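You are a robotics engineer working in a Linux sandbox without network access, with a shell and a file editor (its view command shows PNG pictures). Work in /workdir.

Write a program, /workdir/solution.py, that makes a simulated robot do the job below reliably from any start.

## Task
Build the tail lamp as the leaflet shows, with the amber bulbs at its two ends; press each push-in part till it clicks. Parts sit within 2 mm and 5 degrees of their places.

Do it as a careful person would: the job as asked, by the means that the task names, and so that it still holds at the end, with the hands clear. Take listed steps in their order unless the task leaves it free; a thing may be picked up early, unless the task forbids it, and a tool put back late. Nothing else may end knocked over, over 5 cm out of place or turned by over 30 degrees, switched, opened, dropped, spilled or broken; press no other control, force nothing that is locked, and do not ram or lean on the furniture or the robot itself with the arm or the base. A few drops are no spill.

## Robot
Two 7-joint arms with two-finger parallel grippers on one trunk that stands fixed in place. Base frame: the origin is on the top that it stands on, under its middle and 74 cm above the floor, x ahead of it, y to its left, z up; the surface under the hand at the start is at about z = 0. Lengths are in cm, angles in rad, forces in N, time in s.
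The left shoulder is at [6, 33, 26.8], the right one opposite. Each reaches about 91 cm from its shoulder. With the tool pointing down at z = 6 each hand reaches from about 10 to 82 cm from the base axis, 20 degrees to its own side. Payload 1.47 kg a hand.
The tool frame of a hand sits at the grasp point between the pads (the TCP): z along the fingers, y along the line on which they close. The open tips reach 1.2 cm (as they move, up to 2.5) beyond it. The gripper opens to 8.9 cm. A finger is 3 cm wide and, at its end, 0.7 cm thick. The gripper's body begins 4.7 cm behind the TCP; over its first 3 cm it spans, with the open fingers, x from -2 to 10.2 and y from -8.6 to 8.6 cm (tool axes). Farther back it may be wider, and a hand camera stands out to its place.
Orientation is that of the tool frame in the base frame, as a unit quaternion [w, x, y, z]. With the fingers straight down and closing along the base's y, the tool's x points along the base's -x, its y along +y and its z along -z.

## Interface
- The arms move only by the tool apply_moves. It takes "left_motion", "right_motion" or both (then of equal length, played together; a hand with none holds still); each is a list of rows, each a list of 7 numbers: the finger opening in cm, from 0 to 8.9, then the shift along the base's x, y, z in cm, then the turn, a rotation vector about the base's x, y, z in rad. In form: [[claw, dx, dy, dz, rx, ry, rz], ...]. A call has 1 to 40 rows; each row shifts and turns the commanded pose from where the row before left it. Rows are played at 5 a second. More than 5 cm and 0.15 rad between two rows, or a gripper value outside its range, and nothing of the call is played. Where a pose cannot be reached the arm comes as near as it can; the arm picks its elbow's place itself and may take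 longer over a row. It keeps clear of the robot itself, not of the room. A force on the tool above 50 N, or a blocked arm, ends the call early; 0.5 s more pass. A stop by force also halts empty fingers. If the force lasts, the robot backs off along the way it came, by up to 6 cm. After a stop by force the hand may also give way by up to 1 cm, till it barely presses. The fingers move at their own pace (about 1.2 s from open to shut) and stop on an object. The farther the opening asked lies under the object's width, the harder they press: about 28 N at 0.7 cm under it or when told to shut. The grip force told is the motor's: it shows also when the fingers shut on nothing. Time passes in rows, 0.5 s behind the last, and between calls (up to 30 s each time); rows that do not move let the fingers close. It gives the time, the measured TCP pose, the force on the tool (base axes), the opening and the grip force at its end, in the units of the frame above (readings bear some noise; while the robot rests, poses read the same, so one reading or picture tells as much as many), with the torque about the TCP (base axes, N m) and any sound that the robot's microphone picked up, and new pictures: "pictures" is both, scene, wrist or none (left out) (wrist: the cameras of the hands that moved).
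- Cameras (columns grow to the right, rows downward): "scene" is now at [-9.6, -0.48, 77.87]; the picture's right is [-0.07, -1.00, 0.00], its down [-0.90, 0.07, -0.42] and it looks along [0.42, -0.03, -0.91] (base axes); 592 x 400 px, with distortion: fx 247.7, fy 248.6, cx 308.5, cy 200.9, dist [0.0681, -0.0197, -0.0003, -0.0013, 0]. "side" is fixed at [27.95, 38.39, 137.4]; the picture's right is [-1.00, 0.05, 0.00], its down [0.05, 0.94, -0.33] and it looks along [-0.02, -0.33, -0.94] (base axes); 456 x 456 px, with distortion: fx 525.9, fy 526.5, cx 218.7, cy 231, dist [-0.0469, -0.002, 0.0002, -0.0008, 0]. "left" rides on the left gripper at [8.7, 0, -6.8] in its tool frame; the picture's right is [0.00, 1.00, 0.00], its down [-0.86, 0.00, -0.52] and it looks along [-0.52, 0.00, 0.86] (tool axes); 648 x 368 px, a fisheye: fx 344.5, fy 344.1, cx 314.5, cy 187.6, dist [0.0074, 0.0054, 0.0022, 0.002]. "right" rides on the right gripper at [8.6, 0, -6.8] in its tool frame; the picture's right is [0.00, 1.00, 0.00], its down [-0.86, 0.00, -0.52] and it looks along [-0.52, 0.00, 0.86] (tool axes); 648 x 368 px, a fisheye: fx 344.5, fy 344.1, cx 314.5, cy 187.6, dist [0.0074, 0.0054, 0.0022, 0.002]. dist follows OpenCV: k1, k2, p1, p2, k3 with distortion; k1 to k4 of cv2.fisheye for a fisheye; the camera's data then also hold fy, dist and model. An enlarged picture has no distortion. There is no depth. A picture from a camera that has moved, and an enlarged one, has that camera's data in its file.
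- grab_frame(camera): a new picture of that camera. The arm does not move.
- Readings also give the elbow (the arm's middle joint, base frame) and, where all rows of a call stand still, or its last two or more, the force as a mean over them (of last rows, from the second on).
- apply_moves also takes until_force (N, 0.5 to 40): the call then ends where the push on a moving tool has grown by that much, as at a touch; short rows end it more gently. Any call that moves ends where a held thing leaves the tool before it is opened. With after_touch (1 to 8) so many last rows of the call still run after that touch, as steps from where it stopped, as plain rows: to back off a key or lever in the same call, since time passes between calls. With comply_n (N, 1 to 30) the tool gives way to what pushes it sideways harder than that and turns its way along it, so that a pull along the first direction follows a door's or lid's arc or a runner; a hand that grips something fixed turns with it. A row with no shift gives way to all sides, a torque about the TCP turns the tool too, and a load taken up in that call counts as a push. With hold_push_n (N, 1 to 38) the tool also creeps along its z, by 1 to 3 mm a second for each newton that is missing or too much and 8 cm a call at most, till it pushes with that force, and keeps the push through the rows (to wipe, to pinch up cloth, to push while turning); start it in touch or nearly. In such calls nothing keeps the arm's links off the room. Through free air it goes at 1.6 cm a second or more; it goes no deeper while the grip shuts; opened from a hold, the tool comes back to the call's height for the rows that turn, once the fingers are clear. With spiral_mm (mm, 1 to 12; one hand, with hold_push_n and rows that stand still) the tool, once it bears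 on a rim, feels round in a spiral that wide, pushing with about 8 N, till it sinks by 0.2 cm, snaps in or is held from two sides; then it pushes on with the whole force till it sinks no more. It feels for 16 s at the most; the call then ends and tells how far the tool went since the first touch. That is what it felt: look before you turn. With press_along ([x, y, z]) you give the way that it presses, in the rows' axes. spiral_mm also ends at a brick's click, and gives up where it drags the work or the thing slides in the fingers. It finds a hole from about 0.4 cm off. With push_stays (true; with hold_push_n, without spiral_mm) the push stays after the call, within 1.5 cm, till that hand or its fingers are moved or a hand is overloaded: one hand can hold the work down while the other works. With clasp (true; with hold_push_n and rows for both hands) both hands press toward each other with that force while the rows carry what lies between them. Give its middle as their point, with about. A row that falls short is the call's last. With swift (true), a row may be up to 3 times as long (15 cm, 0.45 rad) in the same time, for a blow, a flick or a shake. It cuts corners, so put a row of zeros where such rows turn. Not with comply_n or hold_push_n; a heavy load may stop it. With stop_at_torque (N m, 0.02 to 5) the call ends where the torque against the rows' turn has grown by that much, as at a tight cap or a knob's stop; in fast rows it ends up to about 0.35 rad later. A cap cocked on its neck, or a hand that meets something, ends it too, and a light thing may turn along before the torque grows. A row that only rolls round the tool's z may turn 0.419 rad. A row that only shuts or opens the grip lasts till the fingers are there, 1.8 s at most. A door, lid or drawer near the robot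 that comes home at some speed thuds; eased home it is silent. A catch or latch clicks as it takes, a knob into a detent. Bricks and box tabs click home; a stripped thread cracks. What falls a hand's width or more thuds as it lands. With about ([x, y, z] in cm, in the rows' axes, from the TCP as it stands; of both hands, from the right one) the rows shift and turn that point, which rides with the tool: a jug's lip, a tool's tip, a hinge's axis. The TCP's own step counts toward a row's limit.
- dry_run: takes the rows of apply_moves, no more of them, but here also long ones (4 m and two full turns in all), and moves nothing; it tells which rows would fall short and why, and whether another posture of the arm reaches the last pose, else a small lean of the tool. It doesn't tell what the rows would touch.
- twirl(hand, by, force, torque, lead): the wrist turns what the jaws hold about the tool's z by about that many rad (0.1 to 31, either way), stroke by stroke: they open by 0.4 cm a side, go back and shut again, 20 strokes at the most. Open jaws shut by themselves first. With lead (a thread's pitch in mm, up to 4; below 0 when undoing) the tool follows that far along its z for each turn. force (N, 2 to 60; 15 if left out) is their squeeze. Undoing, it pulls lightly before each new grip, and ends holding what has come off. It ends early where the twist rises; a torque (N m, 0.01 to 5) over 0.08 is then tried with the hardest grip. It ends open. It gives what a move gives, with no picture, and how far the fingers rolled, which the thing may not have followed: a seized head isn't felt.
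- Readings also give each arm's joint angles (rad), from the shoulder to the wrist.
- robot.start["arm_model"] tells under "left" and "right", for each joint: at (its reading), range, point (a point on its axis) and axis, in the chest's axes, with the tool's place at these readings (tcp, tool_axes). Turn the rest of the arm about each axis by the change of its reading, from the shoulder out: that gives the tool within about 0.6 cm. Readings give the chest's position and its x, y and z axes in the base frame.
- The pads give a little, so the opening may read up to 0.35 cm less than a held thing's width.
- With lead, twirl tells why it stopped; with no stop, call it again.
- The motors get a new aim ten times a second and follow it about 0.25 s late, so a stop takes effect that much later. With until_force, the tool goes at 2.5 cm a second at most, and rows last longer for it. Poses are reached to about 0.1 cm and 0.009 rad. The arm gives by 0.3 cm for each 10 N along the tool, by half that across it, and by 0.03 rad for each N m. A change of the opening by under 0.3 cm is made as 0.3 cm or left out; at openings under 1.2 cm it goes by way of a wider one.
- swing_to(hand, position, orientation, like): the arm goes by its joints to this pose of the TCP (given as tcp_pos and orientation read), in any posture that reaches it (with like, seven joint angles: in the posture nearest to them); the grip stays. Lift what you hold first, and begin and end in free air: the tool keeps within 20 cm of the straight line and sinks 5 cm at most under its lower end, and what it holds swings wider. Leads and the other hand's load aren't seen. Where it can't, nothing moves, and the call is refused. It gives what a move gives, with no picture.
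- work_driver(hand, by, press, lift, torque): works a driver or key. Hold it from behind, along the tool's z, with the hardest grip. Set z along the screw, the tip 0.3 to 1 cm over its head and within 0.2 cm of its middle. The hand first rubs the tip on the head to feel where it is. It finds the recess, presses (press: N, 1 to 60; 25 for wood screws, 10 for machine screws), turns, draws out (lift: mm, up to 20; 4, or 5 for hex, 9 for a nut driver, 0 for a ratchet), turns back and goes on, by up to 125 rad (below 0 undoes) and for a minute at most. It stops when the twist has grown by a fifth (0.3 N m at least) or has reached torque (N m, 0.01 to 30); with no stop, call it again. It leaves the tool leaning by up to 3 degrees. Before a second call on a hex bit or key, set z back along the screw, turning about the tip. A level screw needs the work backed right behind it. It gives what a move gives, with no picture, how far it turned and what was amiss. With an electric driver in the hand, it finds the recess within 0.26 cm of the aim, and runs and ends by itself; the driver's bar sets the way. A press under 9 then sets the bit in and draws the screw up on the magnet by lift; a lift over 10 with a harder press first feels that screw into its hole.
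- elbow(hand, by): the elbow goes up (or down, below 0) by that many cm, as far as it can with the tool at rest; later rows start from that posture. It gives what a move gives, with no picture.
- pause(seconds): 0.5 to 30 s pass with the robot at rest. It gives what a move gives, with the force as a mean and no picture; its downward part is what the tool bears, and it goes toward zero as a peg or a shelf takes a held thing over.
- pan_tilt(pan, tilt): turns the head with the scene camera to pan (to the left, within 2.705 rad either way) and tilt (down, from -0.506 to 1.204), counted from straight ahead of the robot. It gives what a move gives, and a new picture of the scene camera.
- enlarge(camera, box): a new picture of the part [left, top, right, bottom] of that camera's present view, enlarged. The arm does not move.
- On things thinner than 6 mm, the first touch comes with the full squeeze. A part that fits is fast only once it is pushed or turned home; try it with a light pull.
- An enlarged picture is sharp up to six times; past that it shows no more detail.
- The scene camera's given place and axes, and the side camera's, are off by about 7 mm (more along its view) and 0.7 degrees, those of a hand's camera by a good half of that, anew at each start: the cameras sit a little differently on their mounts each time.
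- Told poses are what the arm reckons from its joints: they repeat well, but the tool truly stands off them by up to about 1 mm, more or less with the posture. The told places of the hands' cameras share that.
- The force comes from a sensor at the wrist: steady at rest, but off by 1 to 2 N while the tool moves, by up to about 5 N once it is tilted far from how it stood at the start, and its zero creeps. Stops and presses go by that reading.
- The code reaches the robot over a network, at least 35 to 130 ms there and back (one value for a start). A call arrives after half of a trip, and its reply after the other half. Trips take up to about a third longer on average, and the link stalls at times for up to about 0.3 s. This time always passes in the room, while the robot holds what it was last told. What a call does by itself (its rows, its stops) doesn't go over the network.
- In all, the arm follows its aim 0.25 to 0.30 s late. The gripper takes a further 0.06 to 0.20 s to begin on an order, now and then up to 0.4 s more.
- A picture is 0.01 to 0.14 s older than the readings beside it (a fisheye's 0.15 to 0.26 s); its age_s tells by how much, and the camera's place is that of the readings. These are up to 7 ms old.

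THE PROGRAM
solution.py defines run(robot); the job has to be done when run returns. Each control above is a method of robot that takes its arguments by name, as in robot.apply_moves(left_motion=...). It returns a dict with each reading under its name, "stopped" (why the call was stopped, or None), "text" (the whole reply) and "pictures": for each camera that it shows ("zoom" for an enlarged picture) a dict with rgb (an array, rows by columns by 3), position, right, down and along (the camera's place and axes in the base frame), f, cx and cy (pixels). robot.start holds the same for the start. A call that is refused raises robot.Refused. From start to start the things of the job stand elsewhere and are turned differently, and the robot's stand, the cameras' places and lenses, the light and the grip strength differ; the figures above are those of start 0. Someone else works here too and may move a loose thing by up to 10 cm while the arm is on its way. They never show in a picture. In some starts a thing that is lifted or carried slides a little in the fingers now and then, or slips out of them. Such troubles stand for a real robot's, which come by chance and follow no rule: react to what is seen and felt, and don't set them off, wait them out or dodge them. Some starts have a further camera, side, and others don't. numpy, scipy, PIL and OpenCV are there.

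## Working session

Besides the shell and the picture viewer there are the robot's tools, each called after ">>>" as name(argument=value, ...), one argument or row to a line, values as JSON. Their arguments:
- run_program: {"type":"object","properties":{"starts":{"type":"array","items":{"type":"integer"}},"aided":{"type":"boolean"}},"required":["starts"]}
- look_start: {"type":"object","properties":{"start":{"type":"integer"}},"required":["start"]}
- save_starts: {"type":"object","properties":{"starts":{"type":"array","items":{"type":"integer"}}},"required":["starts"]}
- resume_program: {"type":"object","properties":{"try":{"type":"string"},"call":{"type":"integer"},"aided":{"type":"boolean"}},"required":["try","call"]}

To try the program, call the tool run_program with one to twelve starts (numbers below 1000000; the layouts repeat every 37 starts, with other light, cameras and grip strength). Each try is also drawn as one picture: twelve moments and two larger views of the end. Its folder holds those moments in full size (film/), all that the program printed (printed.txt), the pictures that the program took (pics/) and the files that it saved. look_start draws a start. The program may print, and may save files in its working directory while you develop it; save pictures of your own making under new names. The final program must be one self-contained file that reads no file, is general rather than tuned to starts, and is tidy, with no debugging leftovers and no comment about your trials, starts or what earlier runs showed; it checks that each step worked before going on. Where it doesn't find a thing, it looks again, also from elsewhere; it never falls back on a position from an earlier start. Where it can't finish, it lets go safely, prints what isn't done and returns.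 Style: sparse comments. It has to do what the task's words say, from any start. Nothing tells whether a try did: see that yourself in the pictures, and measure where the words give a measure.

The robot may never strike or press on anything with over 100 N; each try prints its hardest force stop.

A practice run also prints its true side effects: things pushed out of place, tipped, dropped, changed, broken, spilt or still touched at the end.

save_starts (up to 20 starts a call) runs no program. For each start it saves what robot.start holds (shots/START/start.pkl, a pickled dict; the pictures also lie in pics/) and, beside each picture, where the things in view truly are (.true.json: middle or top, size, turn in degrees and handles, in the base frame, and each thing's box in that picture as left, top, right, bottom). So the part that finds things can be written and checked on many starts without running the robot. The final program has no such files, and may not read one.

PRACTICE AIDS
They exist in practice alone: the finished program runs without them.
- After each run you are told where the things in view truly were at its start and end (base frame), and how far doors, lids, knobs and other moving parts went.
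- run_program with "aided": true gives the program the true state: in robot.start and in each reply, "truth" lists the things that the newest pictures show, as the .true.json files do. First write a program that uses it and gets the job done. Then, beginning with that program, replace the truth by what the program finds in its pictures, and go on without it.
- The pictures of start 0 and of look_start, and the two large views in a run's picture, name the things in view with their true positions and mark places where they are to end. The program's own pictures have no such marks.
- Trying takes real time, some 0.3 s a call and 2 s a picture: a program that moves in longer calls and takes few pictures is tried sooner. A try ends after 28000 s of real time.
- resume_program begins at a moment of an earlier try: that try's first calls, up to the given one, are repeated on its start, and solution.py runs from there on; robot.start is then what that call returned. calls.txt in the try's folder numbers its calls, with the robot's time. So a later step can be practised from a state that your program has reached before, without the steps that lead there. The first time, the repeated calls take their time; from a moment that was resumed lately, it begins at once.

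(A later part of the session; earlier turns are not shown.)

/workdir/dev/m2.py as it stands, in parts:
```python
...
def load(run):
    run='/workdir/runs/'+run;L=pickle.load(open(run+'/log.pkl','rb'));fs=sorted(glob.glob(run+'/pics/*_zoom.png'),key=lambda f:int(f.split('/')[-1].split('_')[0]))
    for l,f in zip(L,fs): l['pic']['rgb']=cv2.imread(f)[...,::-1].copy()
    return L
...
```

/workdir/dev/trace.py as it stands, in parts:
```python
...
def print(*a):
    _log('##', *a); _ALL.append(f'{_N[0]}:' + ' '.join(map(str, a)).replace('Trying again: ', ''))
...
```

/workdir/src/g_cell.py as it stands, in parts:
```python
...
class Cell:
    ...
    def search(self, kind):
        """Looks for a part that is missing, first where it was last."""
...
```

```bash
cd /workdir && cat src/g_cell.py src/h_job.py
```

```text
# ---------------------------------------------------------------- looking

ZONES = {"left": np.array([33.0, 31, 1]), "right": np.array([33.0, -29, 1])}
ELSEWHERE = [np.array([x, y, 1.0]) for y in (0, 16, -16, 44, -42) for x in (22, 46)]


class Cell:
    """The robot, and what it knows of the table."""

    def __init__(self, robot):
        self.robot, self.state = robot, robot.start
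        self.room, self.random = Room(), np.random.default_rng(0)
        self.arms = {side: Arm(self, side) for side in SHOULDER}
        self.housing, self.fixtures = pose(), []
        self.loose, self.fitted, self.phantoms = [], [], []
        self.relief, self.fixed = np.zeros(CELLS, np.float32), np.zeros(CELLS, np.float32)
        self.last_seen, self.sounds = {}, []

    def call(self, name, **arguments):
        self.state = {**self.state, "heard": None, "stopped": None, **getattr(self.robot, name)(**arguments)}
        self.sounds += re.findall("snap|click|pop", str(self.state["heard"]))
        for arm in self.arms.values():
            if arm.part and arm.width < (arm.claw + arm.span) / 2 - 0.05:
                kind, arm.part = arm.part.kind, None
                self.last_seen[kind] = arm.tool[:3, 3] * (1, 1, 0) + Z
                raise Trouble(f"the {kind.name} slipped out")
        return self.state

    @property
    def parts(self):
        return self.loose + [Part(p.kind, self.housing @ p.pose) for p in self.fitted]

    @property
    def floor(self):
        """The height over which the hands may travel."""
        return 0.7 + max([6.0] + [move(p.pose, p.kind.shape.corners)[:, 2].max() for p in self.parts])

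    def terrain(self, *without):
        things = [(HOUSING, self.housing)] + [p.thing for p in self.parts if p not in without]
        return Terrain(stamp(np.maximum(self.relief, self.fixed), things))

    def use(self, side):
        self.arms[side].other.park()
        return self.arms[side]

    def picture(self, arm, target, radius):
        lens = self.robot.start["pictures"][arm.side]
        seen = move(inv(arm.tool @ CAMERA @ arm.mount), target)
        size = np.array(lens["rgb"].shape[1::-1])
        half = np.clip(lens["f"] * radius / norm(seen), size[1] / 12, size[1] / 2)
        middle = np.array([lens["cx"], lens["cy"]]) + lens["f"] * np.arctan2(norm(seen[:2]), seen[2]) * unit(seen[:2])
        middle = np.clip(middle, half, size - half)
        picture = self.call("enlarge", camera=arm.side, box=np.r_[middle - half, middle + half].tolist())["pictures"]["zoom"]
        arm.offset = arm.offset + picture["position"] - (arm.tool @ CAMERA)[:3, 3]
        fingers = (finger_shape(arm.width), arm.tool)
        return View(picture, arm.mount, arm.white).without([fingers], 0.1 if arm.mount[0, 3] else 0.8).without(self.fixtures, 0.3)

    def look_round(self, arm, target, distance, count, radius, slant=0.0, without=()):
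        arm.rise()
        if not arm.part:
            arm.grip(OPEN)
        views = []
        for q in Planner(arm, self.terrain(*without)).viewpoints(target, distance, count, slant=slant):
            try:
                arm.swing(q)
            except NoWay:
                continue
            self.call("pause", seconds=0.5)
            views.append(self.picture(arm, target, radius))
        if len(views) < 2:
            raise Trouble("there is no good view of a place")
        return views

    def get_bearings(self):
        """Finds the room and the housing from the head, then sets each hand's camera right against the housing."""
        for arm in sorted(self.arms.values(), key=lambda a: -a.tool[1, 3] * SHOULDER[a.side][1]):
            arm.park()
        lens = self.robot.start["pictures"]["scene"]
        middle = View(lens).project(np.array([36.0, 0, 0]))
        size = np.array(lens["rgb"].shape[1::-1])
        boxes = (np.r_[0, 0, size], np.r_[middle - 0.22 * size, middle + 0.22 * size].clip(0, np.r_[size, size]))
        pictures = [self.call("enlarge", camera="scene", box=box.tolist())["pictures"]["zoom"] for box in boxes]
        whole, near = (View(picture, white=balance([View(pictures[1])])) for picture in pictures)
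        measure_room(self.room, whole, near)
        rough = self.housing = spot_housing(near, (33, 0), (17, 17), np.arange(0, TAU, 0.04))
        if rough is None:
            raise Trouble("the housing is not in sight")
        for side in ("right", "left"):
            arm = self.use(side)
            arm.mount, arm.white = np.eye(4), np.zeros(3)
            views = self.look_round(arm, move(self.housing, 3 * Z), 29, 4, 99)
            found = calibrate(views, self.housing)
            if found is None:
                raise Trouble("the housing is not where it was")
            arm.white, (arm.mount, self.housing) = balance(views), found
        dx, dy = self.housing[:2, 3] - rough[:2, 3]
        self.room.right, self.room.back = self.room.right + dy, self.room.back + dx
        self.room.leaflet = shifted(self.room.leaflet, (dx - 0.3, dy, 0))
        self.fixtures = fixtures(self.room)
        stamp(self.fixed, self.fixtures)

    def missing(self, kind):
        return len(kind.seats) - sum(p.kind is kind for p in self.parts) - sum(a.part.kind is kind for a in self.arms.values() if a.part)

    def free_places(self, places, kind, known):
        room = self.room
        return [p for p in places if room.gap(p + Z, 0) > 0.5 and room.gap_to_robot(p, 0, kind.side) > 0 and p[1] < room.left - 1
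                and not any(o.kind is kind and norm(o.middle - p) < 1.5 for o in self.phantoms)
                and not any(s.depth(move(inv(o.pose), p[None]))[0] > -0.2 for o in known for s in o.kind.shape.solids)]

    def survey(self, middle, distance, kinds, over_housing=False):
        """Looks at a stretch of the table: forgets the parts that have gone from it, and finds those that are missing."""
        views = self.look_round(self.use("left" if middle[1] > 0 else "right"), middle, distance, 4, 99)
        bare = [view.without([(HOUSING, self.housing)], 0.3) for view in views]
        for part in list(self.loose):
            if sum(view.sees(view.project(part.middle)) for view in bare) > 2 and settle(bare, part.kind, part.pose, False).score < 0.25:
                self.loose.remove(part)
        half = 0.63 * distance
        for kind in PLAINEST_FIRST:
            n, seen, known = self.missing(kind), views if over_housing else bare, self.parts
            if n > 0 and kind in kinds:
                places = blobs(seen, kind, middle[:2], (half, half), n + 25, 9.0 if over_housing else 4.4)
                found = find(seen, kind, self.free_places(places, kind, known)[:n + 7], known)
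                self.loose += [part for part in found if part.score > 0.2][:n]
        carve(self.relief, [view.without([p.thing for p in self.parts], 0.1) for view in bare], middle, half)

    def search(self, kind):
        """Looks for a part that is missing, first where it was last."""
        last = self.last_seen.get(kind, ZONES[kind.side])
        places = [(last, 30), (ZONES[kind.side], 40)] + [(p, 32) for p in sorted(ELSEWHERE, key=lambda p: norm(p - last))]
        for middle, distance in places:
            self.survey(middle, distance, LEAFLET_ORDER, norm(middle - self.housing[:3, 3]) < 22)
            if any(p.kind is kind for p in self.loose):
                return
        self.phantoms.clear()
        raise Trouble(f"no {kind.name} is in sight")

    def inspect(self, part):
        """Measures a part, and what stands round it, from close by."""
        kind, place = part.kind, part.middle
        arm = self.use(kind.side if abs(place[1]) < 12 or place[1] * SHOULDER[kind.side][1] > 0 else self.arms[kind.side].other.side)
        radius = kind.shape.radius + 4
        views = self.look_round(arm, place, 15 + radius, 3, radius, 0.4 if kind is RELAY else 0.0, [part])
        others = [p for p in self.parts if p is not part]
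        found = find(views, kind, [place], [p for p in others if p.kind is kind or p in self.loose], [part.pose])
        if not found or found[0].score < 0.3:
            places = blobs(views, kind, place[:2], (5, 5), 3, place[2] + 2)
            found = sorted(found + find(views, kind, self.free_places(places, kind, others), others), key=lambda p: -p.score)
        if not found or found[0].score < 0.22:
            self.loose.remove(part)
            self.phantoms.append(part)
            self.last_seen.setdefault(kind, place)
            raise Trouble(f"the {kind.name} is not where it was")
        part.pose = found[0].pose
        if kind.marks:
            best_twin(views, part)
        for other in self.loose:
            if other is not part and norm(other.middle - part.middle) < radius:
                again = settle(views, other.kind, other.pose, False)
                other.pose = again.pose if again.score > 0.45 else other.pose
        things = [(HOUSING, self.housing)] + [p.thing for p in self.parts]
        carve(self.relief, [view.without(things, 0.08) for view in views], part.middle, radius)
        return arm, views

    def refind_housing(self, arm):
        views = self.look_round(arm, move(self.housing, 2 * Z), 36, 3, 99)
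        if arm.part:
            views = [view.without([(arm.part.kind.shape, view.told @ inv(CAMERA) @ arm.part.pose)], 0.3) for view in views]
        starts = [self.housing] + [spot_plate(view, self.housing)[1] for view in views]
        T, score = max((refit_housing(views, T, 3 * Z) for T in starts), key=lambda f: f[1])
        if score < 0.2:
            raise Trouble("the housing is not in sight")
        self.housing = flat_on_table(T)


# ---------------------------------------------------------------- the job

PRESS = 32
ALL_ROUND = np.radians(np.arange(-180, 180, 10))


class Job(Cell):
    def pick(self, arm, part, grasp, width):
        kind, T = part.kind, part.pose @ grasp
        arm.grip(width + 0.7)
        way = way_out(T)
        slow = max((move(part.pose, kind.shape.corners) @ way).max() - (move(T, arm.tips) @ way).min(), 0) + 0.6
        arm.hover(T, way, slow)
        if arm.descend(T, slow, way) > 0.35:
            raise Trouble(f"the fingers met something beside the {kind.name}")
        arm.grip(max(width - kind.squeeze, 0))
        if not width - 0.45 < arm.width < width + 0.3 or arm.width < arm.claw + 0.12:
            arm.grip(max(width, arm.width) + 0.7)
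            raise Trouble(f"the fingers missed the {kind.name}")
        self.loose.remove(part)
        held = inv(arm.tool) @ part.pose
        held[1, 3] -= move(held, Z * (kind.low + kind.top) / 2)[1]
        arm.part, arm.span = Part(kind, held, 0.7), arm.width
        arm.rise()

    def check_hold(self, arm, view, thorough):
        kind = arm.part.kind
        contact = np.clip(move(arm.part.pose, Z * (kind.low + kind.top) / 2), (-1.2, 0, -1), (1.2, 0, fingertip(arm.span) - 0.3))
        found = find_held(view, arm.tool, arm.part, contact, thorough)
        if found.score > 0.2:
            arm.part = found
        elif thorough:
            raise Trouble(f"the {kind.name} is not seen in the fingers")

    def study_hold(self, arm):
        """Looks at the held part against the bare table."""
        terrain, part = self.terrain(), arm.part
        aim = unit(move(inv(CAMERA), part.middle))
        between = (arm.tool[:3, 3] + self.housing[:3, 3]) / 2
        for spot in terrain.spots(self.room, arm.side, between, min(1.5 * part.kind.shape.radius + 1, 6), 3):
            for q in Planner(arm, terrain).viewpoints(spot, 22, 1, aim):
                arm.swing(q)
                self.call("pause", seconds=0.5)
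                return self.check_hold(arm, self.picture(arm, move(arm.tool, part.middle), part.kind.shape.radius + 1), True)
        self.check_hold(arm, self.picture(arm, move(arm.tool, part.middle), part.kind.shape.radius + 1), True)

    def set_down(self, arm, T):
        arm.hover(T)
        arm.descend(shifted(T, -0.6 * Z), 1.6)
        self.loose.append(arm.release(1.0))
        arm.rise()

    def stagings(self, arm, terrain, kind, slopes):
        """Ways in which a part may lie on open stretches of the table, with its top toward the arm first."""
        near = (ZONES[arm.side] + move(self.housing, Z)) / 2
        for slope in slopes:
            for spot in terrain.spots(self.room, arm.side, near, kind.shape.radius + 2.5, 4):
                ends = resting(kind, spot, slope)
                toward = ends[:, :3, 2] @ unit((SHOULDER[arm.side] - spot) * (1, 1, 0))
                yield from np.array_split(ends[np.argsort(-toward)], 3 if slope else 1)

    def put_aside(self, arm):
        """Lays the held part on the bare table, as nearly as it rests by itself."""
        part, terrain = arm.part, self.terrain()
        yaw = np.arctan2(part.pose[1, 0], part.pose[1, 1])
        level = pose(R=turn(Z * (yaw if part.kind.round else np.round(yaw * 4 / TAU) * TAU / 4)))
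        planner = Planner(arm, terrain)
        for raised in (0, 0.5):
            for ends in self.stagings(arm, terrain, part.kind, part.kind.rests + (0, 0.5, 1.0, 1.5, 2.2, np.pi)):
                tools = pose(Z * raised) @ ends @ level @ inv(part.pose)
                k = planner.place(tools, arm.span)
                if k is not None:
                    return self.set_down(arm, tools[k])
        raise Trouble(f"there is no room to put the {part.kind.name} down")

    def restage(self, arm, part, seat=None):
        """Moves a part to where it can be taken for its seat, or at least stands it up further; tells whether there is a way."""
        kind, terrain = part.kind, self.terrain(part)
        slopes = [s for s in kind.rests if s < tilt(part.pose) + 0.35] or kind.rests[:1]
        for hand in (arm, arm.other):
            planner, plans = Planner(hand, terrain), []
            for ends in self.stagings(hand, terrain, kind, slopes):
                plan = planner.carry(part, ends, ALL_ROUND)
                if plan and (not plans or abs(tilt(plan[3]) - tilt(plans[0][3])) < 0.1):
                    plans.append(plan)
                    if seat is None or planner.direct(Part(kind, plan[3]), self.housing @ seat):
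                        plans.reverse()
                        break
                if len(plans) > 3 or plan and plans[-1] is not plan:
                    break
            if plans:
                _, grasp, width, end = plans[0]
                self.pick(self.use(hand.side), part, grasp, width)
                self.set_down(hand, end @ grasp)
                return True
        return False

    def make_room(self, arm, part):
        """Moves away the neighbour that keeps the fingers from a part."""
        neighbours = sorted((p for p in self.loose if p is not part), key=lambda p: norm(p.middle - part.middle) - p.kind.shape.radius)
        for other in neighbours[:3]:
            if norm(other.middle - part.middle) - other.kind.shape.radius - part.kind.shape.radius < 5:
                if self.restage(self.inspect(other)[0], other):
                    return
        raise Trouble(f"the fingers find no way to the {part.kind.name}")

    def line_up(self, arm, seat, twist):
        """Brings the held part over its seat, by what the camera shows of both; gives the tool's pose with the part home,
        and whether the fingers have room to go that far."""
        kind = arm.part.kind
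        ends = seat @ about_z(2 if kind.marks else 24, twist)
        for _ in range(4):
            planner = Planner(arm, self.terrain())
            for short in (0, 0.3, 0.55):
                tools = pose(Z * short * kind.depth) @ self.housing @ ends @ inv(arm.part.pose)
                k = planner.place(tools, arm.span)
                if k is not None:
                    break
            else:
                raise Trouble(f"the {kind.name} cannot be fitted as it is held")
            arm.hover(tools[k])
            self.call("pause", seconds=0.5)
            view = self.picture(arm, (move(self.housing, seat[:3, 3]) + move(arm.tool, arm.part.middle)) / 2, kind.shape.radius + 6)
            self.check_hold(arm, view, False)
            covered = [(kind.shape, arm.tool @ arm.part.pose)] + [p.thing for p in self.parts]
            seen, score = refit_housing([view.without(covered, 0.1)], self.housing, seat[:3, 3])
            if score < 0.25:
                self.refind_housing(arm)
                continue
            self.housing, T = flat_on_table(seen), seen @ ends[k] @ inv(arm.part.pose)
            error = difference(tools[k], shifted(T, Z * short * kind.depth))
            if norm(error[:3]) < 0.4 and norm(error[3:]) < 0.06:
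                return T, not short
        raise Trouble(f"the {kind.name} does not line up with its seat")

    def insert(self, arm, seat):
        """Sets the held part into its seat and lets go."""
        kind = arm.part.kind
        for twist in (0, 0.12, -0.12) if kind.round and kind.marks else (0, 0):
            T, roomy = self.line_up(arm, seat, twist)
            inside = T[2, 3] + 0.5 * kind.depth + 0.08
            arm.descend(shifted(T, -0.3 * Z), max(kind.depth, 0 if kind.round else 1.8) + 0.8, pace=0.1)
            if arm.tool[2, 3] > inside:
                arm.push(8, spiral_mm=3)
            if arm.tool[2, 3] < inside:
                firm = roomy and T[2, 2] < -0.97 and kind not in (CUP, GROMMET)
                arm.push(PRESS if firm else 5, comply_n=2)
                self.loose.append(Part(kind, self.housing @ seat))
                arm.release()
                return arm.rise()
        raise Trouble(f"the {kind.name} does not find its seat")

    def press(self, arm, kind, seat):
        """Presses a part with the shut fingers; tells whether it is home."""
        top, asides = move(self.housing @ seat, Z * kind.height), (0, 0.5, -0.5, 1, -1)
        tools = np.concatenate([pose(top) @ about_z(24) @ pose(R=DOWN) @ pose((x, 0, -fingertip(0))) for x in asides])
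        extra = np.repeat(np.square(asides), 24) + 0.1 * norm(tools[:, :3, 0] - arm.tool[:3, 0])
        arm.rise()
        arm.grip(0)
        k = Planner(arm, self.terrain()).place(pose(0.2 * Z) @ tools, 0, extra)
        if k is None:
            raise Trouble(f"the fingers find no way to press the {kind.name}")
        arm.hover(tools[k])
        if arm.descend(shifted(tools[k], -0.5 * Z), kind.depth + 1):
            arm.push(PRESS, comply_n=2)
        over = arm.tool[2, 3] - tools[k][2, 3]
        arm.rise()
        return abs(over) < 0.3

    def sits(self, part, seat, views):
        """Whether the part is in its seat, if not yet home."""
        if norm(part.pose[:3, 3] - move(self.housing, seat[:3, 3])) > 1.5:
            return False
        seen, score = refit_housing([view.without([part.thing], 0.1) for view in views], self.housing, seat[:3, 3])
        off = inv((seen if score > 0.15 else self.housing) @ seat) @ part.pose
        return norm(off[:2, 3]) < 0.3 and off[2, 3] < 0.6 * part.kind.depth and tilt(off) < 0.17

    def work_on(self, kind, seat):
        """One round of work toward filling a seat; tells whether it is filled."""
        if not any(p.kind is kind for p in self.loose):
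            self.search(kind)
        place = move(self.housing, seat[:3, 3])
        part = min((p for p in self.loose if p.kind is kind), key=lambda p: (norm(p.middle - place) > 4, p.tries, -p.score))
        part.tries += 1
        arm, views = self.inspect(part)
        if self.sits(part, seat, views):
            part.pose = self.housing @ seat
            if kind is not CUP and not self.press(arm, kind, seat):
                raise Trouble(f"the {kind.name} does not go home")
            return self.loose.remove(part)
        terrain = self.terrain(part)
        for hand in (arm, arm.other):
            plan = Planner(hand, terrain).direct(part, self.housing @ seat)
            if plan:
                self.pick(self.use(hand.side), part, *plan[1:3])
                self.study_hold(hand)
                heard = len(self.sounds)
                self.insert(hand, seat)
                clicked = len(self.sounds) > heard and self.sounds[-1] != "pop"
                if kind is CUP or not clicked and not self.press(hand, kind, seat):
                    return False
                return self.loose.remove(self.loose[-1])
        if not self.restage(arm, part, seat):
            self.make_room(arm, part)
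        return False

    def free_hands(self):
        for arm in self.arms.values():
            try:
                arm.rise()
                if arm.part:
                    self.put_aside(arm)
            except Trouble as trouble:
                print(f"Putting a part down: {trouble}.")
                if arm.part:
                    for _ in range(8):
                        if arm.descend(shifted(arm.aim, -3 * Z), 3):
                            break
                    self.loose.append(arm.release())
                arm.rise()

    def persist(self, step, tries):
        for _ in range(tries):
            try:
                if step() is not False:
                    return True
            except Trouble as trouble:
                print(f"Trying again: {trouble}.")
                for arm in self.arms.values():
                    arm.shunned, arm.goal = arm.shunned + [arm.goal] * (arm.goal is not None), None
                if step != self.free_hands:
                    self.persist(self.free_hands, 2)
        return False

    def build(self):
        """Does the job, and returns what is left of it."""
        todo = [(kind, seat) for kind in LEAFLET_ORDER for seat in kind.seats]
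        if not self.persist(self.get_bearings, 3):
            return todo
        for side in ("right", "left"):
            self.persist(lambda: self.survey(ZONES[side], 40, [k for k in LEAFLET_ORDER if k.side == side]), 2)
        while todo and self.persist(lambda: self.work_on(*todo[0]), 12):
            self.fitted.append(Part(*todo.pop(0)))
            for arm in self.arms.values():
                arm.shunned, arm.goal = [], None
        return todo


def run(robot):
    job = Job(robot)
    left = job.build()
    for arm in job.arms.values():
        job.persist(arm.park, 2)
    print("Not fitted: " + ", ".join(kind.name for kind, _ in left) + "." if left else "The tail lamp is built.")
```

```bash
cd /workdir && cat src/d_lamp.py src/d_parts.py
```

```text
# ---------------------------------------------------------------- the housing (origin: on the table, under its middle)

SOCKETS = (-9.36, -2.77, 2.77, 9.36)
FLOOR, RIM, LEDGE_Y, RELAY_Y, TAB_X, TAB_TOP, PIN_X = 2.8, 3.38, -5.34, 5.54, 14.4, 2.39, 5.84


def housing_shape():
    solids = [lathe((1.11, FLOOR), (1.11, 3.7), (1.03, 3.8), x=x, n=24) for x in SOCKETS]
    solids += [lathe((0.76, FLOOR), (0.76, 3.5), (0.68, 3.6), y=LEDGE_Y, n=24), block(1.71, 1.71, 2.1, 3.29, y=RELAY_Y),
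               np.vstack([block(16.05, 7.82, 0.25, 0.85), block(15.8, 7.57, 0, 1.1)]),
               block(16, 1.5, 1.1, TAB_TOP), block(8.24, 2.12, 1.1, FLOOR, y=-5.12)]
    curves = [oblong(0.74, 0.27, 3.8, x) for x in SOCKETS]
    curves += [oblong(0.48, 0.18, 3.6, y=LEDGE_Y), oblong(1.71, 1.71, 3.29, y=RELAY_Y), oblong(5.79, 2.98, RIM),
               oblong(2.41, 1.6, RIM, y=LEDGE_Y), oblong(2.17, 1.36, RIM, y=LEDGE_Y)]
    for s in (-1, 1):
        curves += [ring(0.43, FLOOR, s * PIN_X, LEDGE_Y, 24), ring(0.71, TAB_TOP, s * TAB_X, 0, 24),
                   oblong(0.13, 0.37, 3.29, s * 0.6, RELAY_Y), oblong(2.98, 2.98, RIM, s * SOCKETS[-1])]
    hidden = [block(12.58, 3.22, 1.1, FLOOR), block(1.71, 2.2, 1.1, 2.1, y=RELAY_Y - 0.5),
              block(2.41, 0.12, FLOOR, RIM, y=LEDGE_Y - 1.48), block(2.41, 0.12, FLOOR, RIM, y=LEDGE_Y + 1.48)]
    for s in (-1, 1):
        hidden += [block(12.58, 0.12, FLOOR, RIM, y=s * 3.1), block(0.12, 3.22, FLOOR, RIM, s * 12.46),
                   block(0.3, 3.22, FLOOR, RIM, s * 6.08), block(0.12, 1.6, FLOOR, RIM, s * 2.29, LEDGE_Y)]
    return Shape(solids, curves, hidden), Shape(solids[:6], (), hidden)


HOUSING, WHITE_PIECES = housing_shape()


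def fingertip(opening):
    """How far the fingers reach beyond the TCP."""
    return 5.5 * np.sqrt(1 - ((opening / 2 - 0.9) / 5.5) ** 2) - 2.99


def finger_shape(opening):
    tip, solids = fingertip(opening), []
    for s in (-1, 1):
        for inner, outer, half, end, length, r in ((0, 0.7, 1.6, 0, 4, 0.5), (0.7, 1.2, 0.8, 0.7, 3.6, 0)):
            solids.append(block(half, length / 2, s * (opening / 2 + inner), s * (opening / 2 + outer), 0, tip - end - length / 2, r)[:, [0, 2, 1]])
        solids.append(np.vstack([oblong(1.5, 1.3, tip - 4, 0, s * (opening / 2 + 1.7)), oblong(1.5, 2.6, -6, 0, s * (opening / 4 + 3.6))]))
    return Shape(solids)


def plan_of(view, image, middle, half, z, step):
    """The picture laid flat on the plane at that height; rows run along y and columns along x."""
    xs, ys = (middle[k] + np.arange(-half[k], half[k] + 1e-6, step) for k in (0, 1))
    grid = np.stack([*np.meshgrid(xs, ys), np.full((len(ys), len(xs)), z)], -1)
    pixels = view.project(grid)
    return grid, sample(image, pixels), view.sees(pixels)


def locate(view, layers, middle, span, yaws):
    """The pose on the table at which each layer's points (all at one height) fall best on its image, and how well."""
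    step, best = 0.2, (0, None)
    n = int(max(norm(points[:, :2]).max() for _, points in layers) / step) + 1
    plans = [plan_of(view, image, middle, np.add(span, n * step), points[0, 2], step) for image, points in layers]
    maps = [blur(np.where(seen, plan, 0.4).astype(np.float32), 0.3 / step) for _, plan, seen in plans]
    for yaw in yaws:
        R = turn(Z * yaw)
        score = np.prod([sum(image[n + j:len(image) - n + j, n + i:image.shape[1] - n + i]
                             for i, j, _ in np.round(points @ R.T / step).astype(int)) / len(points)
                         for image, (_, points) in zip(maps, layers)], axis=0)
        j, i = np.unravel_index(score.argmax(), score.shape)
        if score[j, i] > best[0]:
            best = (score[j, i], pose((*plans[0][0][n + j, n + i, :2], 0), R))
    return best


def spot_housing(view, middle, span, yaws):
    """Finds the bare housing by its white sockets on black."""
    _, tones, seen = plan_of(view, view.map(light), middle, np.add(span, 10), 3.6, 0.3)
    tones = view.map(light) - np.percentile(tones[seen], 5)
    sockets = np.array([(x, 0, 3.6) for x in SOCKETS] + [(0, LEDGE_Y, 3.6), (0, RELAY_Y, 3.6)])
    ground = np.array([(x, y, 3.6) for x in SOCKETS for y in (-2, 2)] + [(x, LEDGE_Y, 3.6) for x in (-6, -3, 3, 6)])
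    bright = blur(ramp(tones, 0.7, 1.0), 0.5 * view.scale(np.r_[middle, 3.6]))
    plate = 0.5 + ramp(view.map(blue), 0, 0.2) / 2, np.array([(x, 6.3, 1.1) for x in (-7, -5, 5, 7)])
    score, T = locate(view, [(bright, sockets), (ramp(tones, 0.8, 0.5), ground), plate], middle, span, yaws)
    return T if score > 0.2 else None


def spot_plate(view, near):
    """Finds the housing, whatever it bears, by the blue plate that it lies on."""
    plate = ramp(view.map(blue), 0, 0.25)
    inside, outside = (along(oblong(16.05 + d, 7.82 + d, 1.0), 1.5)[0] for d in (-0.35, 0.4))
    inside = inside[(np.abs(inside[:, 1]) > 4) & (np.abs(inside[:, 0]) > 9) | (inside[:, 1] > 7)]
    return locate(view, [(plate, inside), (1 - plate, outside)], near[:2, 3], (12, 12), heading(near) + np.arange(-0.6, 0.61, 0.025))


def measure_room(room, whole, near):
    """The walls stand where the table's green ends; the leaflet is a white line 42 cm long on it."""
    grid, plan, seen = plan_of(whole, whole.map(green), (45, 0), (45, 80), 0, 0.5)
    _, labels, stats, _ = cv2.connectedComponentsWithStats(((plan > 0.5) & seen).astype(np.uint8))
    table = (stats[labels, cv2.CC_STAT_AREA] > 1200) & (labels > 0)
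    x, y = np.where(table, grid[..., 0], 0), np.where(table, grid[..., 1], 0)
    ahead, beside = (grid[0, :, 0] > 40) & (grid[0, :, 0] < 68), np.abs(np.abs(grid[:, 0, 1]) - 40) < 10
    room.right = min(room.right, np.percentile(y.min(0)[ahead], 30) + 1)
    room.left = np.clip(np.percentile(y.max(0)[ahead], 60), room.left, 62)
    room.back = max(room.back, np.percentile(x.max(1)[beside], 70) - 1)
    foot = [(0.5, y, 0) for y in np.linspace(-20.3, 20.3, 15)]
    before = [(-0.5, y, 0) for y in np.linspace(-20, 20, 15)] + [(0.4, y, 0) for y in (-23, -22.2, -21.8, 21.8, 22.2, 23)]
    paper = near.map(grey) * ramp(near.map(light), 4.6, 4.9)
    score, T = locate(near, [(paper, np.array(foot)), (1 - paper, np.array(before))], (55, 0), (12, 25), np.arange(-0.3, 0.31, 0.015))
    if score > 0.4:
        room.leaflet, room.half = T, 21.5


def fixtures(room):
    stand = np.vstack([oblong(9, room.half, 0, 8.6), oblong(0.5, room.half, 26, 15.5)])
    column = Shape([lathe((6.6, 0), (6.6, 1.6), n=24), lathe((5.0, 0), (5.0, 22), n=24)])
    return [(Shape([stand]), room.leaflet), (Shape([lathe((6.5, 0), (6.5, 3), n=16), lathe((3.5, 0), (3.5, 30), n=16)]), pose()),
            *((column, pose(place * (1, 1, 0))) for place in SHOULDER.values())]


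def calibrate(views, rough):
    """The hand camera's true place on its mount, and the housing's pose, from views all round the housing."""
    placed = []
    for view in views:
        T = spot_housing(view, rough[:2, 3], (4, 4), heading(rough) + np.arange(-0.12, 0.121, 0.015))
        if T is None:
            return None
        T = fit([view], [(WHITE_PIECES, light)], T, (0.5, 0.5, 0.8, 0.008, 0.008, 0.03), (0.7, 0.5, 0.3, 0.2))
        placed.append(fit([view], [(HOUSING, None)], T, (0.1, 0.1, 0.2, 0.008, 0.008, 0.005), (0.12, 0.1)))
    spread = np.r_[0.5, 0.5, 0.5, 0.008, 0.008, 0.008, 2, 2, 0.01, 1e-4, 1e-4, 0.05, np.full(3 * len(views), 0.03)]

    def scene(x):
        cameras = [shifted(nudged(view.told, x[:6]), x[12 + 3 * k:15 + 3 * k]) for k, view in enumerate(views)]
        return cameras, nudged(rough, x[6:12])

    def errors(x):
        cameras, T = scene(x)
        return np.concatenate([m.errors(T, camera) for m, camera in zip(matches, cameras)])

    matches, x = [Match(view, HOUSING, T, 0.1) for view, T in zip(views, placed)], np.zeros(len(spread))
    for reach in (200, 40, 8, 2):
        for m in matches:
            m.reach = reach
        x = solve(errors, matches, spread, x)
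    for reach in (0.12, 0.08):
        cameras, T = scene(x)
        for view, camera in zip(views, cameras):
            view.pose = camera
        matches = [Match(view, HOUSING, T, reach) for view in views]
        x = solve(errors, matches, spread, x)
    return nudged(np.eye(4), x[:6]), scene(x)[1]


def refit_housing(views, T, place):
    """The housing's pose as these views show it round a place on it, and how well they do."""
    looks, about, found = [(HOUSING, None)], T @ pose(place), []
    for reaches in ((0.15, 0.1, 0.07), (0.6, 0.35, 0.15, 0.07)):
        near = fit(views, looks, T, (0.3, 0.3, 0.03, 0.002, 0.002, 0.015), reaches, about)
        found.append((near, agreement(views, looks, near)))
    return max(found, key=lambda f: f[1])


# ---------------------------------------------------------------- the parts (origin: the middle of the foot; z up when fitted)

class Kind:
    """One sort of part.

    colours and marks are shapes, each with the cue that it shows: the first find the part, the second tell
    its twins apart (poses with one outline). body is what the fingers take: half sizes along x and y (one
    radius if round), bottom and top. entry is the height of the foot where it meets the mouth of its seat."""

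    def __init__(self, name, side, shape, colours, body, seats, entry, marks=(), twins=(), rests=(0,), squeeze=0.8, pitch=0.0):
        self.name, self.side, self.shape, self.colours, self.marks, self.twins = name, side, shape, colours, list(marks), twins
        self.half, self.low, self.top = np.resize(body[:-2], 2), body[-2], body[-1]
        self.round = len(body) == 3
        self.seats, self.depth = [pose(seat) for seat in seats], entry - seats[0][2]
        self.rests, self.squeeze, self.pitch = rests, squeeze, pitch
        self.height = shape.corners[:, 2].max()
        self.looks = colours + [(shape, None)]
        self.swell = 0.012 / self.half.min()


def spins(n):
    return [pose(R=turn(Z * yaw)) for yaw in np.arange(n) * TAU / 2 / n]


def cup_kind():
    bowl, rim = lathe((1.5, 0), (2.41, 0.9), (2.41, 1.8)), lathe((2.41, 1.77), (2.41, 1.8))
    shape = Shape([bowl], [ring(2.41, 1.8), ring(2.28, 1.8), ring(1.27, 0.3)], clear=1)
    return Kind("reflector cup", "left", shape, [(Shape([bowl]), grey), (Shape([rim], hidden=[bowl - 0.05 * Z]), grey)],
                (2.41, 0.9, 1.8), [(x, 0, FLOOR) for x in SOCKETS], 3.8, rests=(0, 0.7, 1.25))


def bulb_kind(name, cue, wedge, r, top, filament, seats, entry):
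    neck = wedge[2]
    dome = [(r * np.cos(a), top - r * (1 - np.sin(a))) for a in np.linspace(0, 1.5, 7)]
    bulb, base = lathe((0.81 * r, neck), (r, neck + 0.43 * r), *dome, n=32), block(*wedge[:2], 0, neck)
    (x0, z0), (x1, z1), (_, z2) = filament
    thread = wire([(x0, 0, z0), (x1, 0, z1), (0, 0, z2), (-x1, 0, z1), (-x0, 0, z0)], 0.025)
    stub = lathe((wedge[0] * 0.7, 0), (wedge[0] * 0.7, neck), n=12)
    colours = [(Shape([bulb, stub] if cue is glass else [bulb]), cue)]
    marks = [(Shape([base]), light), (Shape(thread, clear=4), shade)]
    return Kind(name, "left", Shape([bulb], hidden=[base], clear=2), colours, (r, neck + 0.43 * r, top - 0.87 * r),
                seats, entry, marks, spins(36), rests=(TAU / 4,))


def lens_kind(name, cue, hx, hy, top, ribs, seats):
    r = 0.4
    box = np.vstack([oblong(hx, hy, 0, r=0.5)] + [oblong(hx - inset, hy - inset, top - r + r * np.sin(a), r=0.5 - inset)
                                                  for a in np.linspace(0, TAU / 4, 4) for inset in [r - r * np.cos(a)]])
    bars = [block(0.15, hy - 0.55, top - 0.4, top - 0.3, x) for x in (np.arange(ribs) - (ribs - 1) / 2) * 0.6]
    size, middle = np.array([hx, hy, top / 2]), pose((0, 0, top / 2))
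    turns = [R for R in Rotation.create_group("O").as_matrix() if np.abs(np.abs(R) @ size - size).max() < 0.35]
    twins = [middle @ pose(R=R) @ inv(middle) for R in turns if R[:, 0].sum() > 0]
    return Kind(name, "right", Shape([box]), [(Shape([box]), cue)], (hx, hy, 0.2, top - r), seats, RIM,
                [(Shape(bars, clear=ribs), light)], twins, rests=(0, TAU / 4))


def reflector_kind():
    pin, disc = lathe((0.3, 0), (0.35, 0.1), (0.35, 1.0), n=16), lathe((1.59, 1.0), (1.59, 1.77))
    face = lathe((1.5, 1.77), (1.5, 1.81), (0.7, 1.94))
    colours = [(Shape([face], hidden=[disc, pin]), red), (Shape([disc, pin], hidden=[face]), black)]
    return Kind("round reflector", "right", Shape([disc, face, pin]), colours, (1.59, 1.0, 1.77),
                [(s * PIN_X, LEDGE_Y, 1.8) for s in (-1, 1)], FLOOR, rests=(0.65, 1.25))


def stud_kind(name, cue, stem, neck, head, top, bore, bevel, foot, entry, rests, squeeze):
    solids = [lathe((head - bevel, neck), (head, neck + bevel), (head, top - bevel), (head - bevel, top), n=32),
              lathe((stem - 0.06, 0), (stem, 0.08), (stem, neck), n=24)]
    shape = Shape(solids, [ring(head - bevel, top), ring(bore, top - bevel / 2), ring(bore, 0)])
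    return Kind(name, "left", shape, [(Shape(solids), cue)], (head, neck + bevel, top - bevel),
                [(s * TAB_X, 0, foot) for s in (-1, 1)], entry, rests=rests, squeeze=squeeze)


def relay_kind():
    base, can = lathe((1.46, 1.0), (1.46, 1.55)), lathe((1.4, 1.55), (1.4, 4.22), (1.27, 4.35))
    blades = [block(0.06, 0.3, 0, 1.0, x) for x in (-0.6, 0.6)]
    colours = [(Shape([can], hidden=[base]), blue), (Shape([base], hidden=[can]), black)]
    return Kind("relay", "right", Shape([can, base], [ring(1.3, 4.35)], blades), colours, (1.4, 1.55, 4.22),
                [(0, RELAY_Y, 2.3)], 3.29, [(Shape(blades, hidden=[base, can]), brass)], spins(36), (TAU / 4,), pitch=-0.55)


LARGE = ((0.68, 0.24, 0.9), 0.98, 3.8, ((0.21, 0.9), (0.38, 2.45), (0, 2.65)))
SMALL = ((0.42, 0.17, 0.7), 0.56, 2.5, ((0.12, 0.7), (0.21, 1.65), (0, 1.78)))
CUP, REFLECTOR, RELAY = cup_kind(), reflector_kind(), relay_kind()
AMBER = bulb_kind("amber bulb", amber, *LARGE, [(x, 0, 2.9) for x in SOCKETS[::3]], 3.8)
CLEAR = bulb_kind("clear bulb", glass, *LARGE, [(x, 0, 2.9) for x in SOCKETS[1:3]], 3.8)
SMALL_BULB = bulb_kind("small bulb", glass, *SMALL, [(0, LEDGE_Y, 2.9)], 3.6)
INDICATOR = lens_kind("indicator lens", grey, 2.9, 2.9, 4.5, 8, [(x, 0, 2.85) for x in SOCKETS[::3]])
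RED_LENS = lens_kind("red lens", red, 5.7, 2.9, 4.5, 17, [(0, 0, 2.85)])
SMALL_LENS = lens_kind("small lens", grey, 2.1, 1.3, 3.2, 5, [(0, LEDGE_Y, 2.85)])
GROMMET = stud_kind("grommet", black, 0.66, 0.93, 1.1, 1.85, 0.43, 0.13, 1.45, TAB_TOP, (0, 1.17), 0.45)
COLLAR = stud_kind("steel collar", zinc, 0.4, 1.7, 0.8, 2.21, 0.28, 0.02, 1.6, 3.3, (0, 1.33), 0.8)
LEAFLET_ORDER = (CUP, AMBER, CLEAR, SMALL_BULB, INDICATOR, RED_LENS, SMALL_LENS, REFLECTOR, GROMMET, COLLAR, RELAY)
PLAINEST_FIRST = (RED_LENS, RELAY, AMBER, CUP, REFLECTOR, COLLAR, GROMMET, INDICATOR, SMALL_LENS, CLEAR, SMALL_BULB)


class Part:
    def __init__(self, kind, T, score=1.0):
        self.kind, self.pose, self.score, self.tries = kind, T, score, 0

    @property
    def middle(self):
        return move(self.pose, self.kind.shape.middle)

    @property
    def thing(self):
        return self.kind.shape, self.pose

    def overlaps(self, other):
        return any(s.depth(move(inv(a.pose), b.middle[None]))[0] > -0.6 * min(b.kind.half.min(), 1.0)
                   for a, b in ((self, other), (other, self)) for s in a.kind.shape.solids)
```

```bash
cd /workdir && cat dev/e10.py; python - <<'E'
import pickle
d=pickle.load(open('runs/021_start9/dry.pkl','rb'))
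print(len(d))
for x in d[:3]: print(x[0],x[1],x[3],x[4],x[5].get('text')[:600])
E
```

```text
def _run(robot):
    job = Job(robot); a, b = job.arms['left'], job.arms['right']; out = []
    def high(arm):
        arm.rise(); arm.swing(min([arm.posture(pose((24, SHOULDER[arm.side][1], 52), R[:3, :3] @ DOWN)) for R in about_z(4)], key=lambda c: c[1])[0])
    def ask(arm, T, w, tag):
        row = np.r_[w, T[:3, 3] - arm.tool[:3, 3], rotvec(T[:3, :3] @ arm.tool[:3, :3].T)]
        try: s = robot.dry_run(**{arm.side + '_motion': [row.tolist()]})
        except robot.Refused as e: s = {'text': 'REFUSED ' + str(e)}
        out.append((tag, arm.side, T, w, arm.joints, {k: v for k, v in s.items() if k != 'pictures'}))
    def tool(tip, lean, yaw, bearing=0.0):
        R = turn(Z * bearing) @ turn(Y * lean) @ turn(Z * yaw) @ DOWN
        return pose(tip - R[:, 2] * 2.5, R)
    b.park(); high(b)
    for yaw in (np.pi, np.pi / 2):
        a.grip(2.9); a.swing(a.posture(tool(np.array([28, 33, 14.]), 0.4, yaw))[0])
        for lean in (0.2, 0.4, 0.6, 0.8, 1.0):
            for r in (8, 9, 10, 11, 12, 14, 16, 18, 21):
                ask(a, tool(np.array([6 + r, 33, 1.3]), lean, yaw), 2.9, ('own', yaw, lean, r))
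    high(a)
    for yaw in (np.pi, np.pi / 2, -np.pi / 2):
        b.grip(2.9); b.swing(b.posture(tool(np.array([26, 26, 14.]), 0.0, yaw))[0])
        for lean, bearing in ((0, 0), (0.3, 0), (0.3, -np.pi / 2), (0.6, -np.pi / 2), (0.45, -np.pi / 4), (0.7, -np.pi / 4)):
            for r in (8, 9, 10, 11, 12, 14, 16):
                ask(b, tool(np.array([6 + r, 33, 1.3]), lean, yaw - bearing, bearing), 2.9, ('far', yaw, lean, bearing, r))
    pickle.dump(out, open('dry.pkl', 'wb'))
216
('own', 3.141592653589793, 0.2, 8) left 2.9 [ 0.642 -0.49  -0.604  2.595 -0.216  1.375  0.236] left hand would fall short: row 1 (row 1: the arm would meet the robot's body; short by 3.1 cm and 0.035 rad; no clear posture reaches the last pose from here)
('own', 3.141592653589793, 0.2, 9) left 2.9 [ 0.642 -0.49  -0.604  2.595 -0.216  1.375  0.236] left hand would fall short: row 1 (row 1: joint 4 at its end (1 is at the shoulder); short by 1.9 cm and 0.017 rad; no clear posture reaches the last pose from here)
('own', 3.141592653589793, 0.2, 10) left 2.9 [ 0.642 -0.49  -0.604  2.595 -0.216  1.375  0.236] left hand would fall short: row 1 (row 1: joint 2, 4 at its end (1 is at the shoulder); short by 1.0 cm and 0.017 rad; no clear posture reaches the last pose from here; it does with the tool turned by [-0.175, 0.192, 0.035] rad about the base axes)
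```

```bash
cd /workdir && python - <<'E'
import pickle,re,numpy as np
d=pickle.load(open('runs/021_start9/dry.pkl','rb'))
from collections import OrderedDict
g=OrderedDict()
for x in d:
    t=x[5]['text']
    if 'would fall short' not in t: c='ok'
    else:
        m=re.search(r'\(row 1: (.*?); short by ([\d.]+)',t)
        why=m.group(1) if m else t[:60]
        c=('B' if 'body' in why else 'J'+''.join(re.findall(r'\d',why.split('(')[0])) if 'joint' in why else why[:20])+':'+(m.group(2) if m else '')
        if 'no clear posture' not in t: c+='*'
    g.setdefault(tuple(np.round(v,2) if not isinstance(v,str) else v for v in x[0][:-1]),[]).append(f"{x[0][-1]}={c}")
for k,v in g.items(): print(*k,' '.join(v))
print(set(re.sub(r'[-\d.]+','N',x[5]['text']) for x in d))
E
```

```text
own 3.14 0.2 8=B:3.1 9=J4:1.9 10=J24:1.0 11=ok 12=ok 14=ok 16=ok 18=ok 21=ok
own 3.14 0.4 8=B:2.2 9=ok 10=ok 11=ok 12=ok 14=ok 16=ok 18=ok 21=ok
own 3.14 0.6 8=B:2.0 9=ok 10=ok 11=ok 12=ok 14=ok 16=ok 18=ok 21=ok
own 3.14 0.8 8=B:1.7 9=ok 10=ok 11=ok 12=ok 14=ok 16=ok 18=ok 21=ok
own 3.14 1.0 8=B:1.4* 9=ok 10=ok 11=ok 12=ok 14=ok 16=ok 18=ok 21=ok
own 1.57 0.2 8=B:5.2 9=B:4.2 10=B:3.0 11=B:1.7 12=B:0.8 14=ok 16=ok 18=ok 21=ok
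own 1.57 0.4 8=B:3.7 9=B:2.4 10=B:1.1 11=ok 12=ok 14=ok 16=ok 18=ok 21=ok
own 1.57 0.6 8=B:3.2 9=B:2.0 10=B:0.5 11=ok 12=ok 14=ok 16=ok 18=ok 21=ok
own 1.57 0.8 8=B:2.6 9=B:1.3 10=ok 11=ok 12=ok 14=ok 16=ok 18=ok 21=ok
own 1.57 1.0 8=B:2.2 9=B:0.8 10=ok 11=ok 12=ok 14=ok 16=ok 18=ok 21=ok
far 3.14 0 0 8=B:7.1 9=B:6.1 10=B:5.0 11=B:3.5 12=B:1.7 14=ok 16=ok
far 3.14 0.3 0 8=B:3.0 9=B:1.0 10=ok 11=ok 12=ok 14=ok 16=ok
far 3.14 0.3 -1.57 8=B:6.1 9=B:4.9 10=B:3.7 11=B:2.4 12=B:0.8 14=ok 16=ok
far 3.14 0.6 -1.57 8=B:3.1 9=B:1.7 10=ok 11=ok 12=ok 14=ok 16=ok
far 3.14 0.45 -0.79 8=B:2.9 9=B:1.0 10=ok 11=ok 12=ok 14=ok 16=ok
far 3.14 0.7 -0.79 8=B:2.6 9=B:0.5 10=ok 11=ok 12=ok 14=ok 16=ok
far 1.57 0 0 8=B:8.2 9=B:7.3 10=B:6.2 11=B:5.1 12=B:3.6 14=B:1.6 16=ok
far 1.57 0.3 0 8=B:6.2 9=B:4.9 10=B:3.4 11=B:1.3 12=ok 14=ok 16=ok
far 1.57 0.3 -1.57 8=B:7.3 9=B:6.2 10=B:5.2 11=B:4.0 12=B:2.7 14=B:1.5 16=ok
far 1.57 0.6 -1.57 8=B:5.7 9=B:4.6 10=B:3.6 11=B:3.0 12=B:2.6 14=ok 16=ok
far 1.57 0.45 -0.79 8=B:4.7 9=B:3.3 10=B:1.7 11=B:0.8 12=ok 14=ok 16=ok
far 1.57 0.7 -0.79 8=B:4.0 9=B:2.7 10=B:1.1 11=ok 12=ok 14=ok 16=ok
far -1.57 0 0 8=B:8.2 9=B:7.3 10=B:6.2 11=B:5.1 12=B:3.8 14=B:1.5 16=ok
far -1.57 0.3 0 8=B:6.2 9=B:4.9 10=B:3.4 11=B:1.3 12=ok 14=ok 16=ok
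far -1.57 0.3 -1.57 8=B:7.3 9=B:6.3 10=B:5.2 11=B:4.1 12=B:2.7 14=B:1.5 16=ok
far -1.57 0.6 -1.57 8=B:5.9 9=B:4.8 10=B:3.6 11=B:3.1 12=B:2.6 14=ok 16=ok
far -1.57 0.45 -0.79 8=B:4.7 9=B:3.5 10=B:1.9 11=B:0.8 12=ok 14=ok 16=ok
far -1.57 0.7 -0.79 8=B:4.1 9=B:2.7 10=B:1.1 11=ok 12=ok 14=ok 16=ok
{'left hand would fall short: row N (row N: joint N, N at its end (N is at the shoulder); short by N cm and N rad; no clear posture reaches the last pose from here; it does with the tool turned by [N, N, N] rad about the base axes)', "right hand would fall short: row N (row N: the arm would meet the robot's body; short by N cm and N rad; no clear posture reaches the last pose from here; it does with the tool turned by [N, N, N] rad about the base axes)", 'every row is in reach', 'left hand would fall short: row N (row N: joint N at its end (N is at the shoulder); short by N cm and N rad; no clear posture reaches the last pose from here)', "left hand would fall short: row N (row N: the arm would meet the robot's body; short by N cm and N rad; another posture of the arm reaches the last pose)", "right hand would fall short: row N (row N: the arm would meet the robot's body; short by N cm and N rad; no clear posture reaches the last pose from here)", "left hand would fall short: row N (row N: the arm would meet the robot's body; short by N cm and N rad; no clear posture reaches the last pose from here; it does with the tool turned by [N, N, N] rad about the base axes)", "left hand would fall short: row N (row N: the arm would meet the robot's body; short by N cm and N rad; no clear posture reaches the last pose from here)"}
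```

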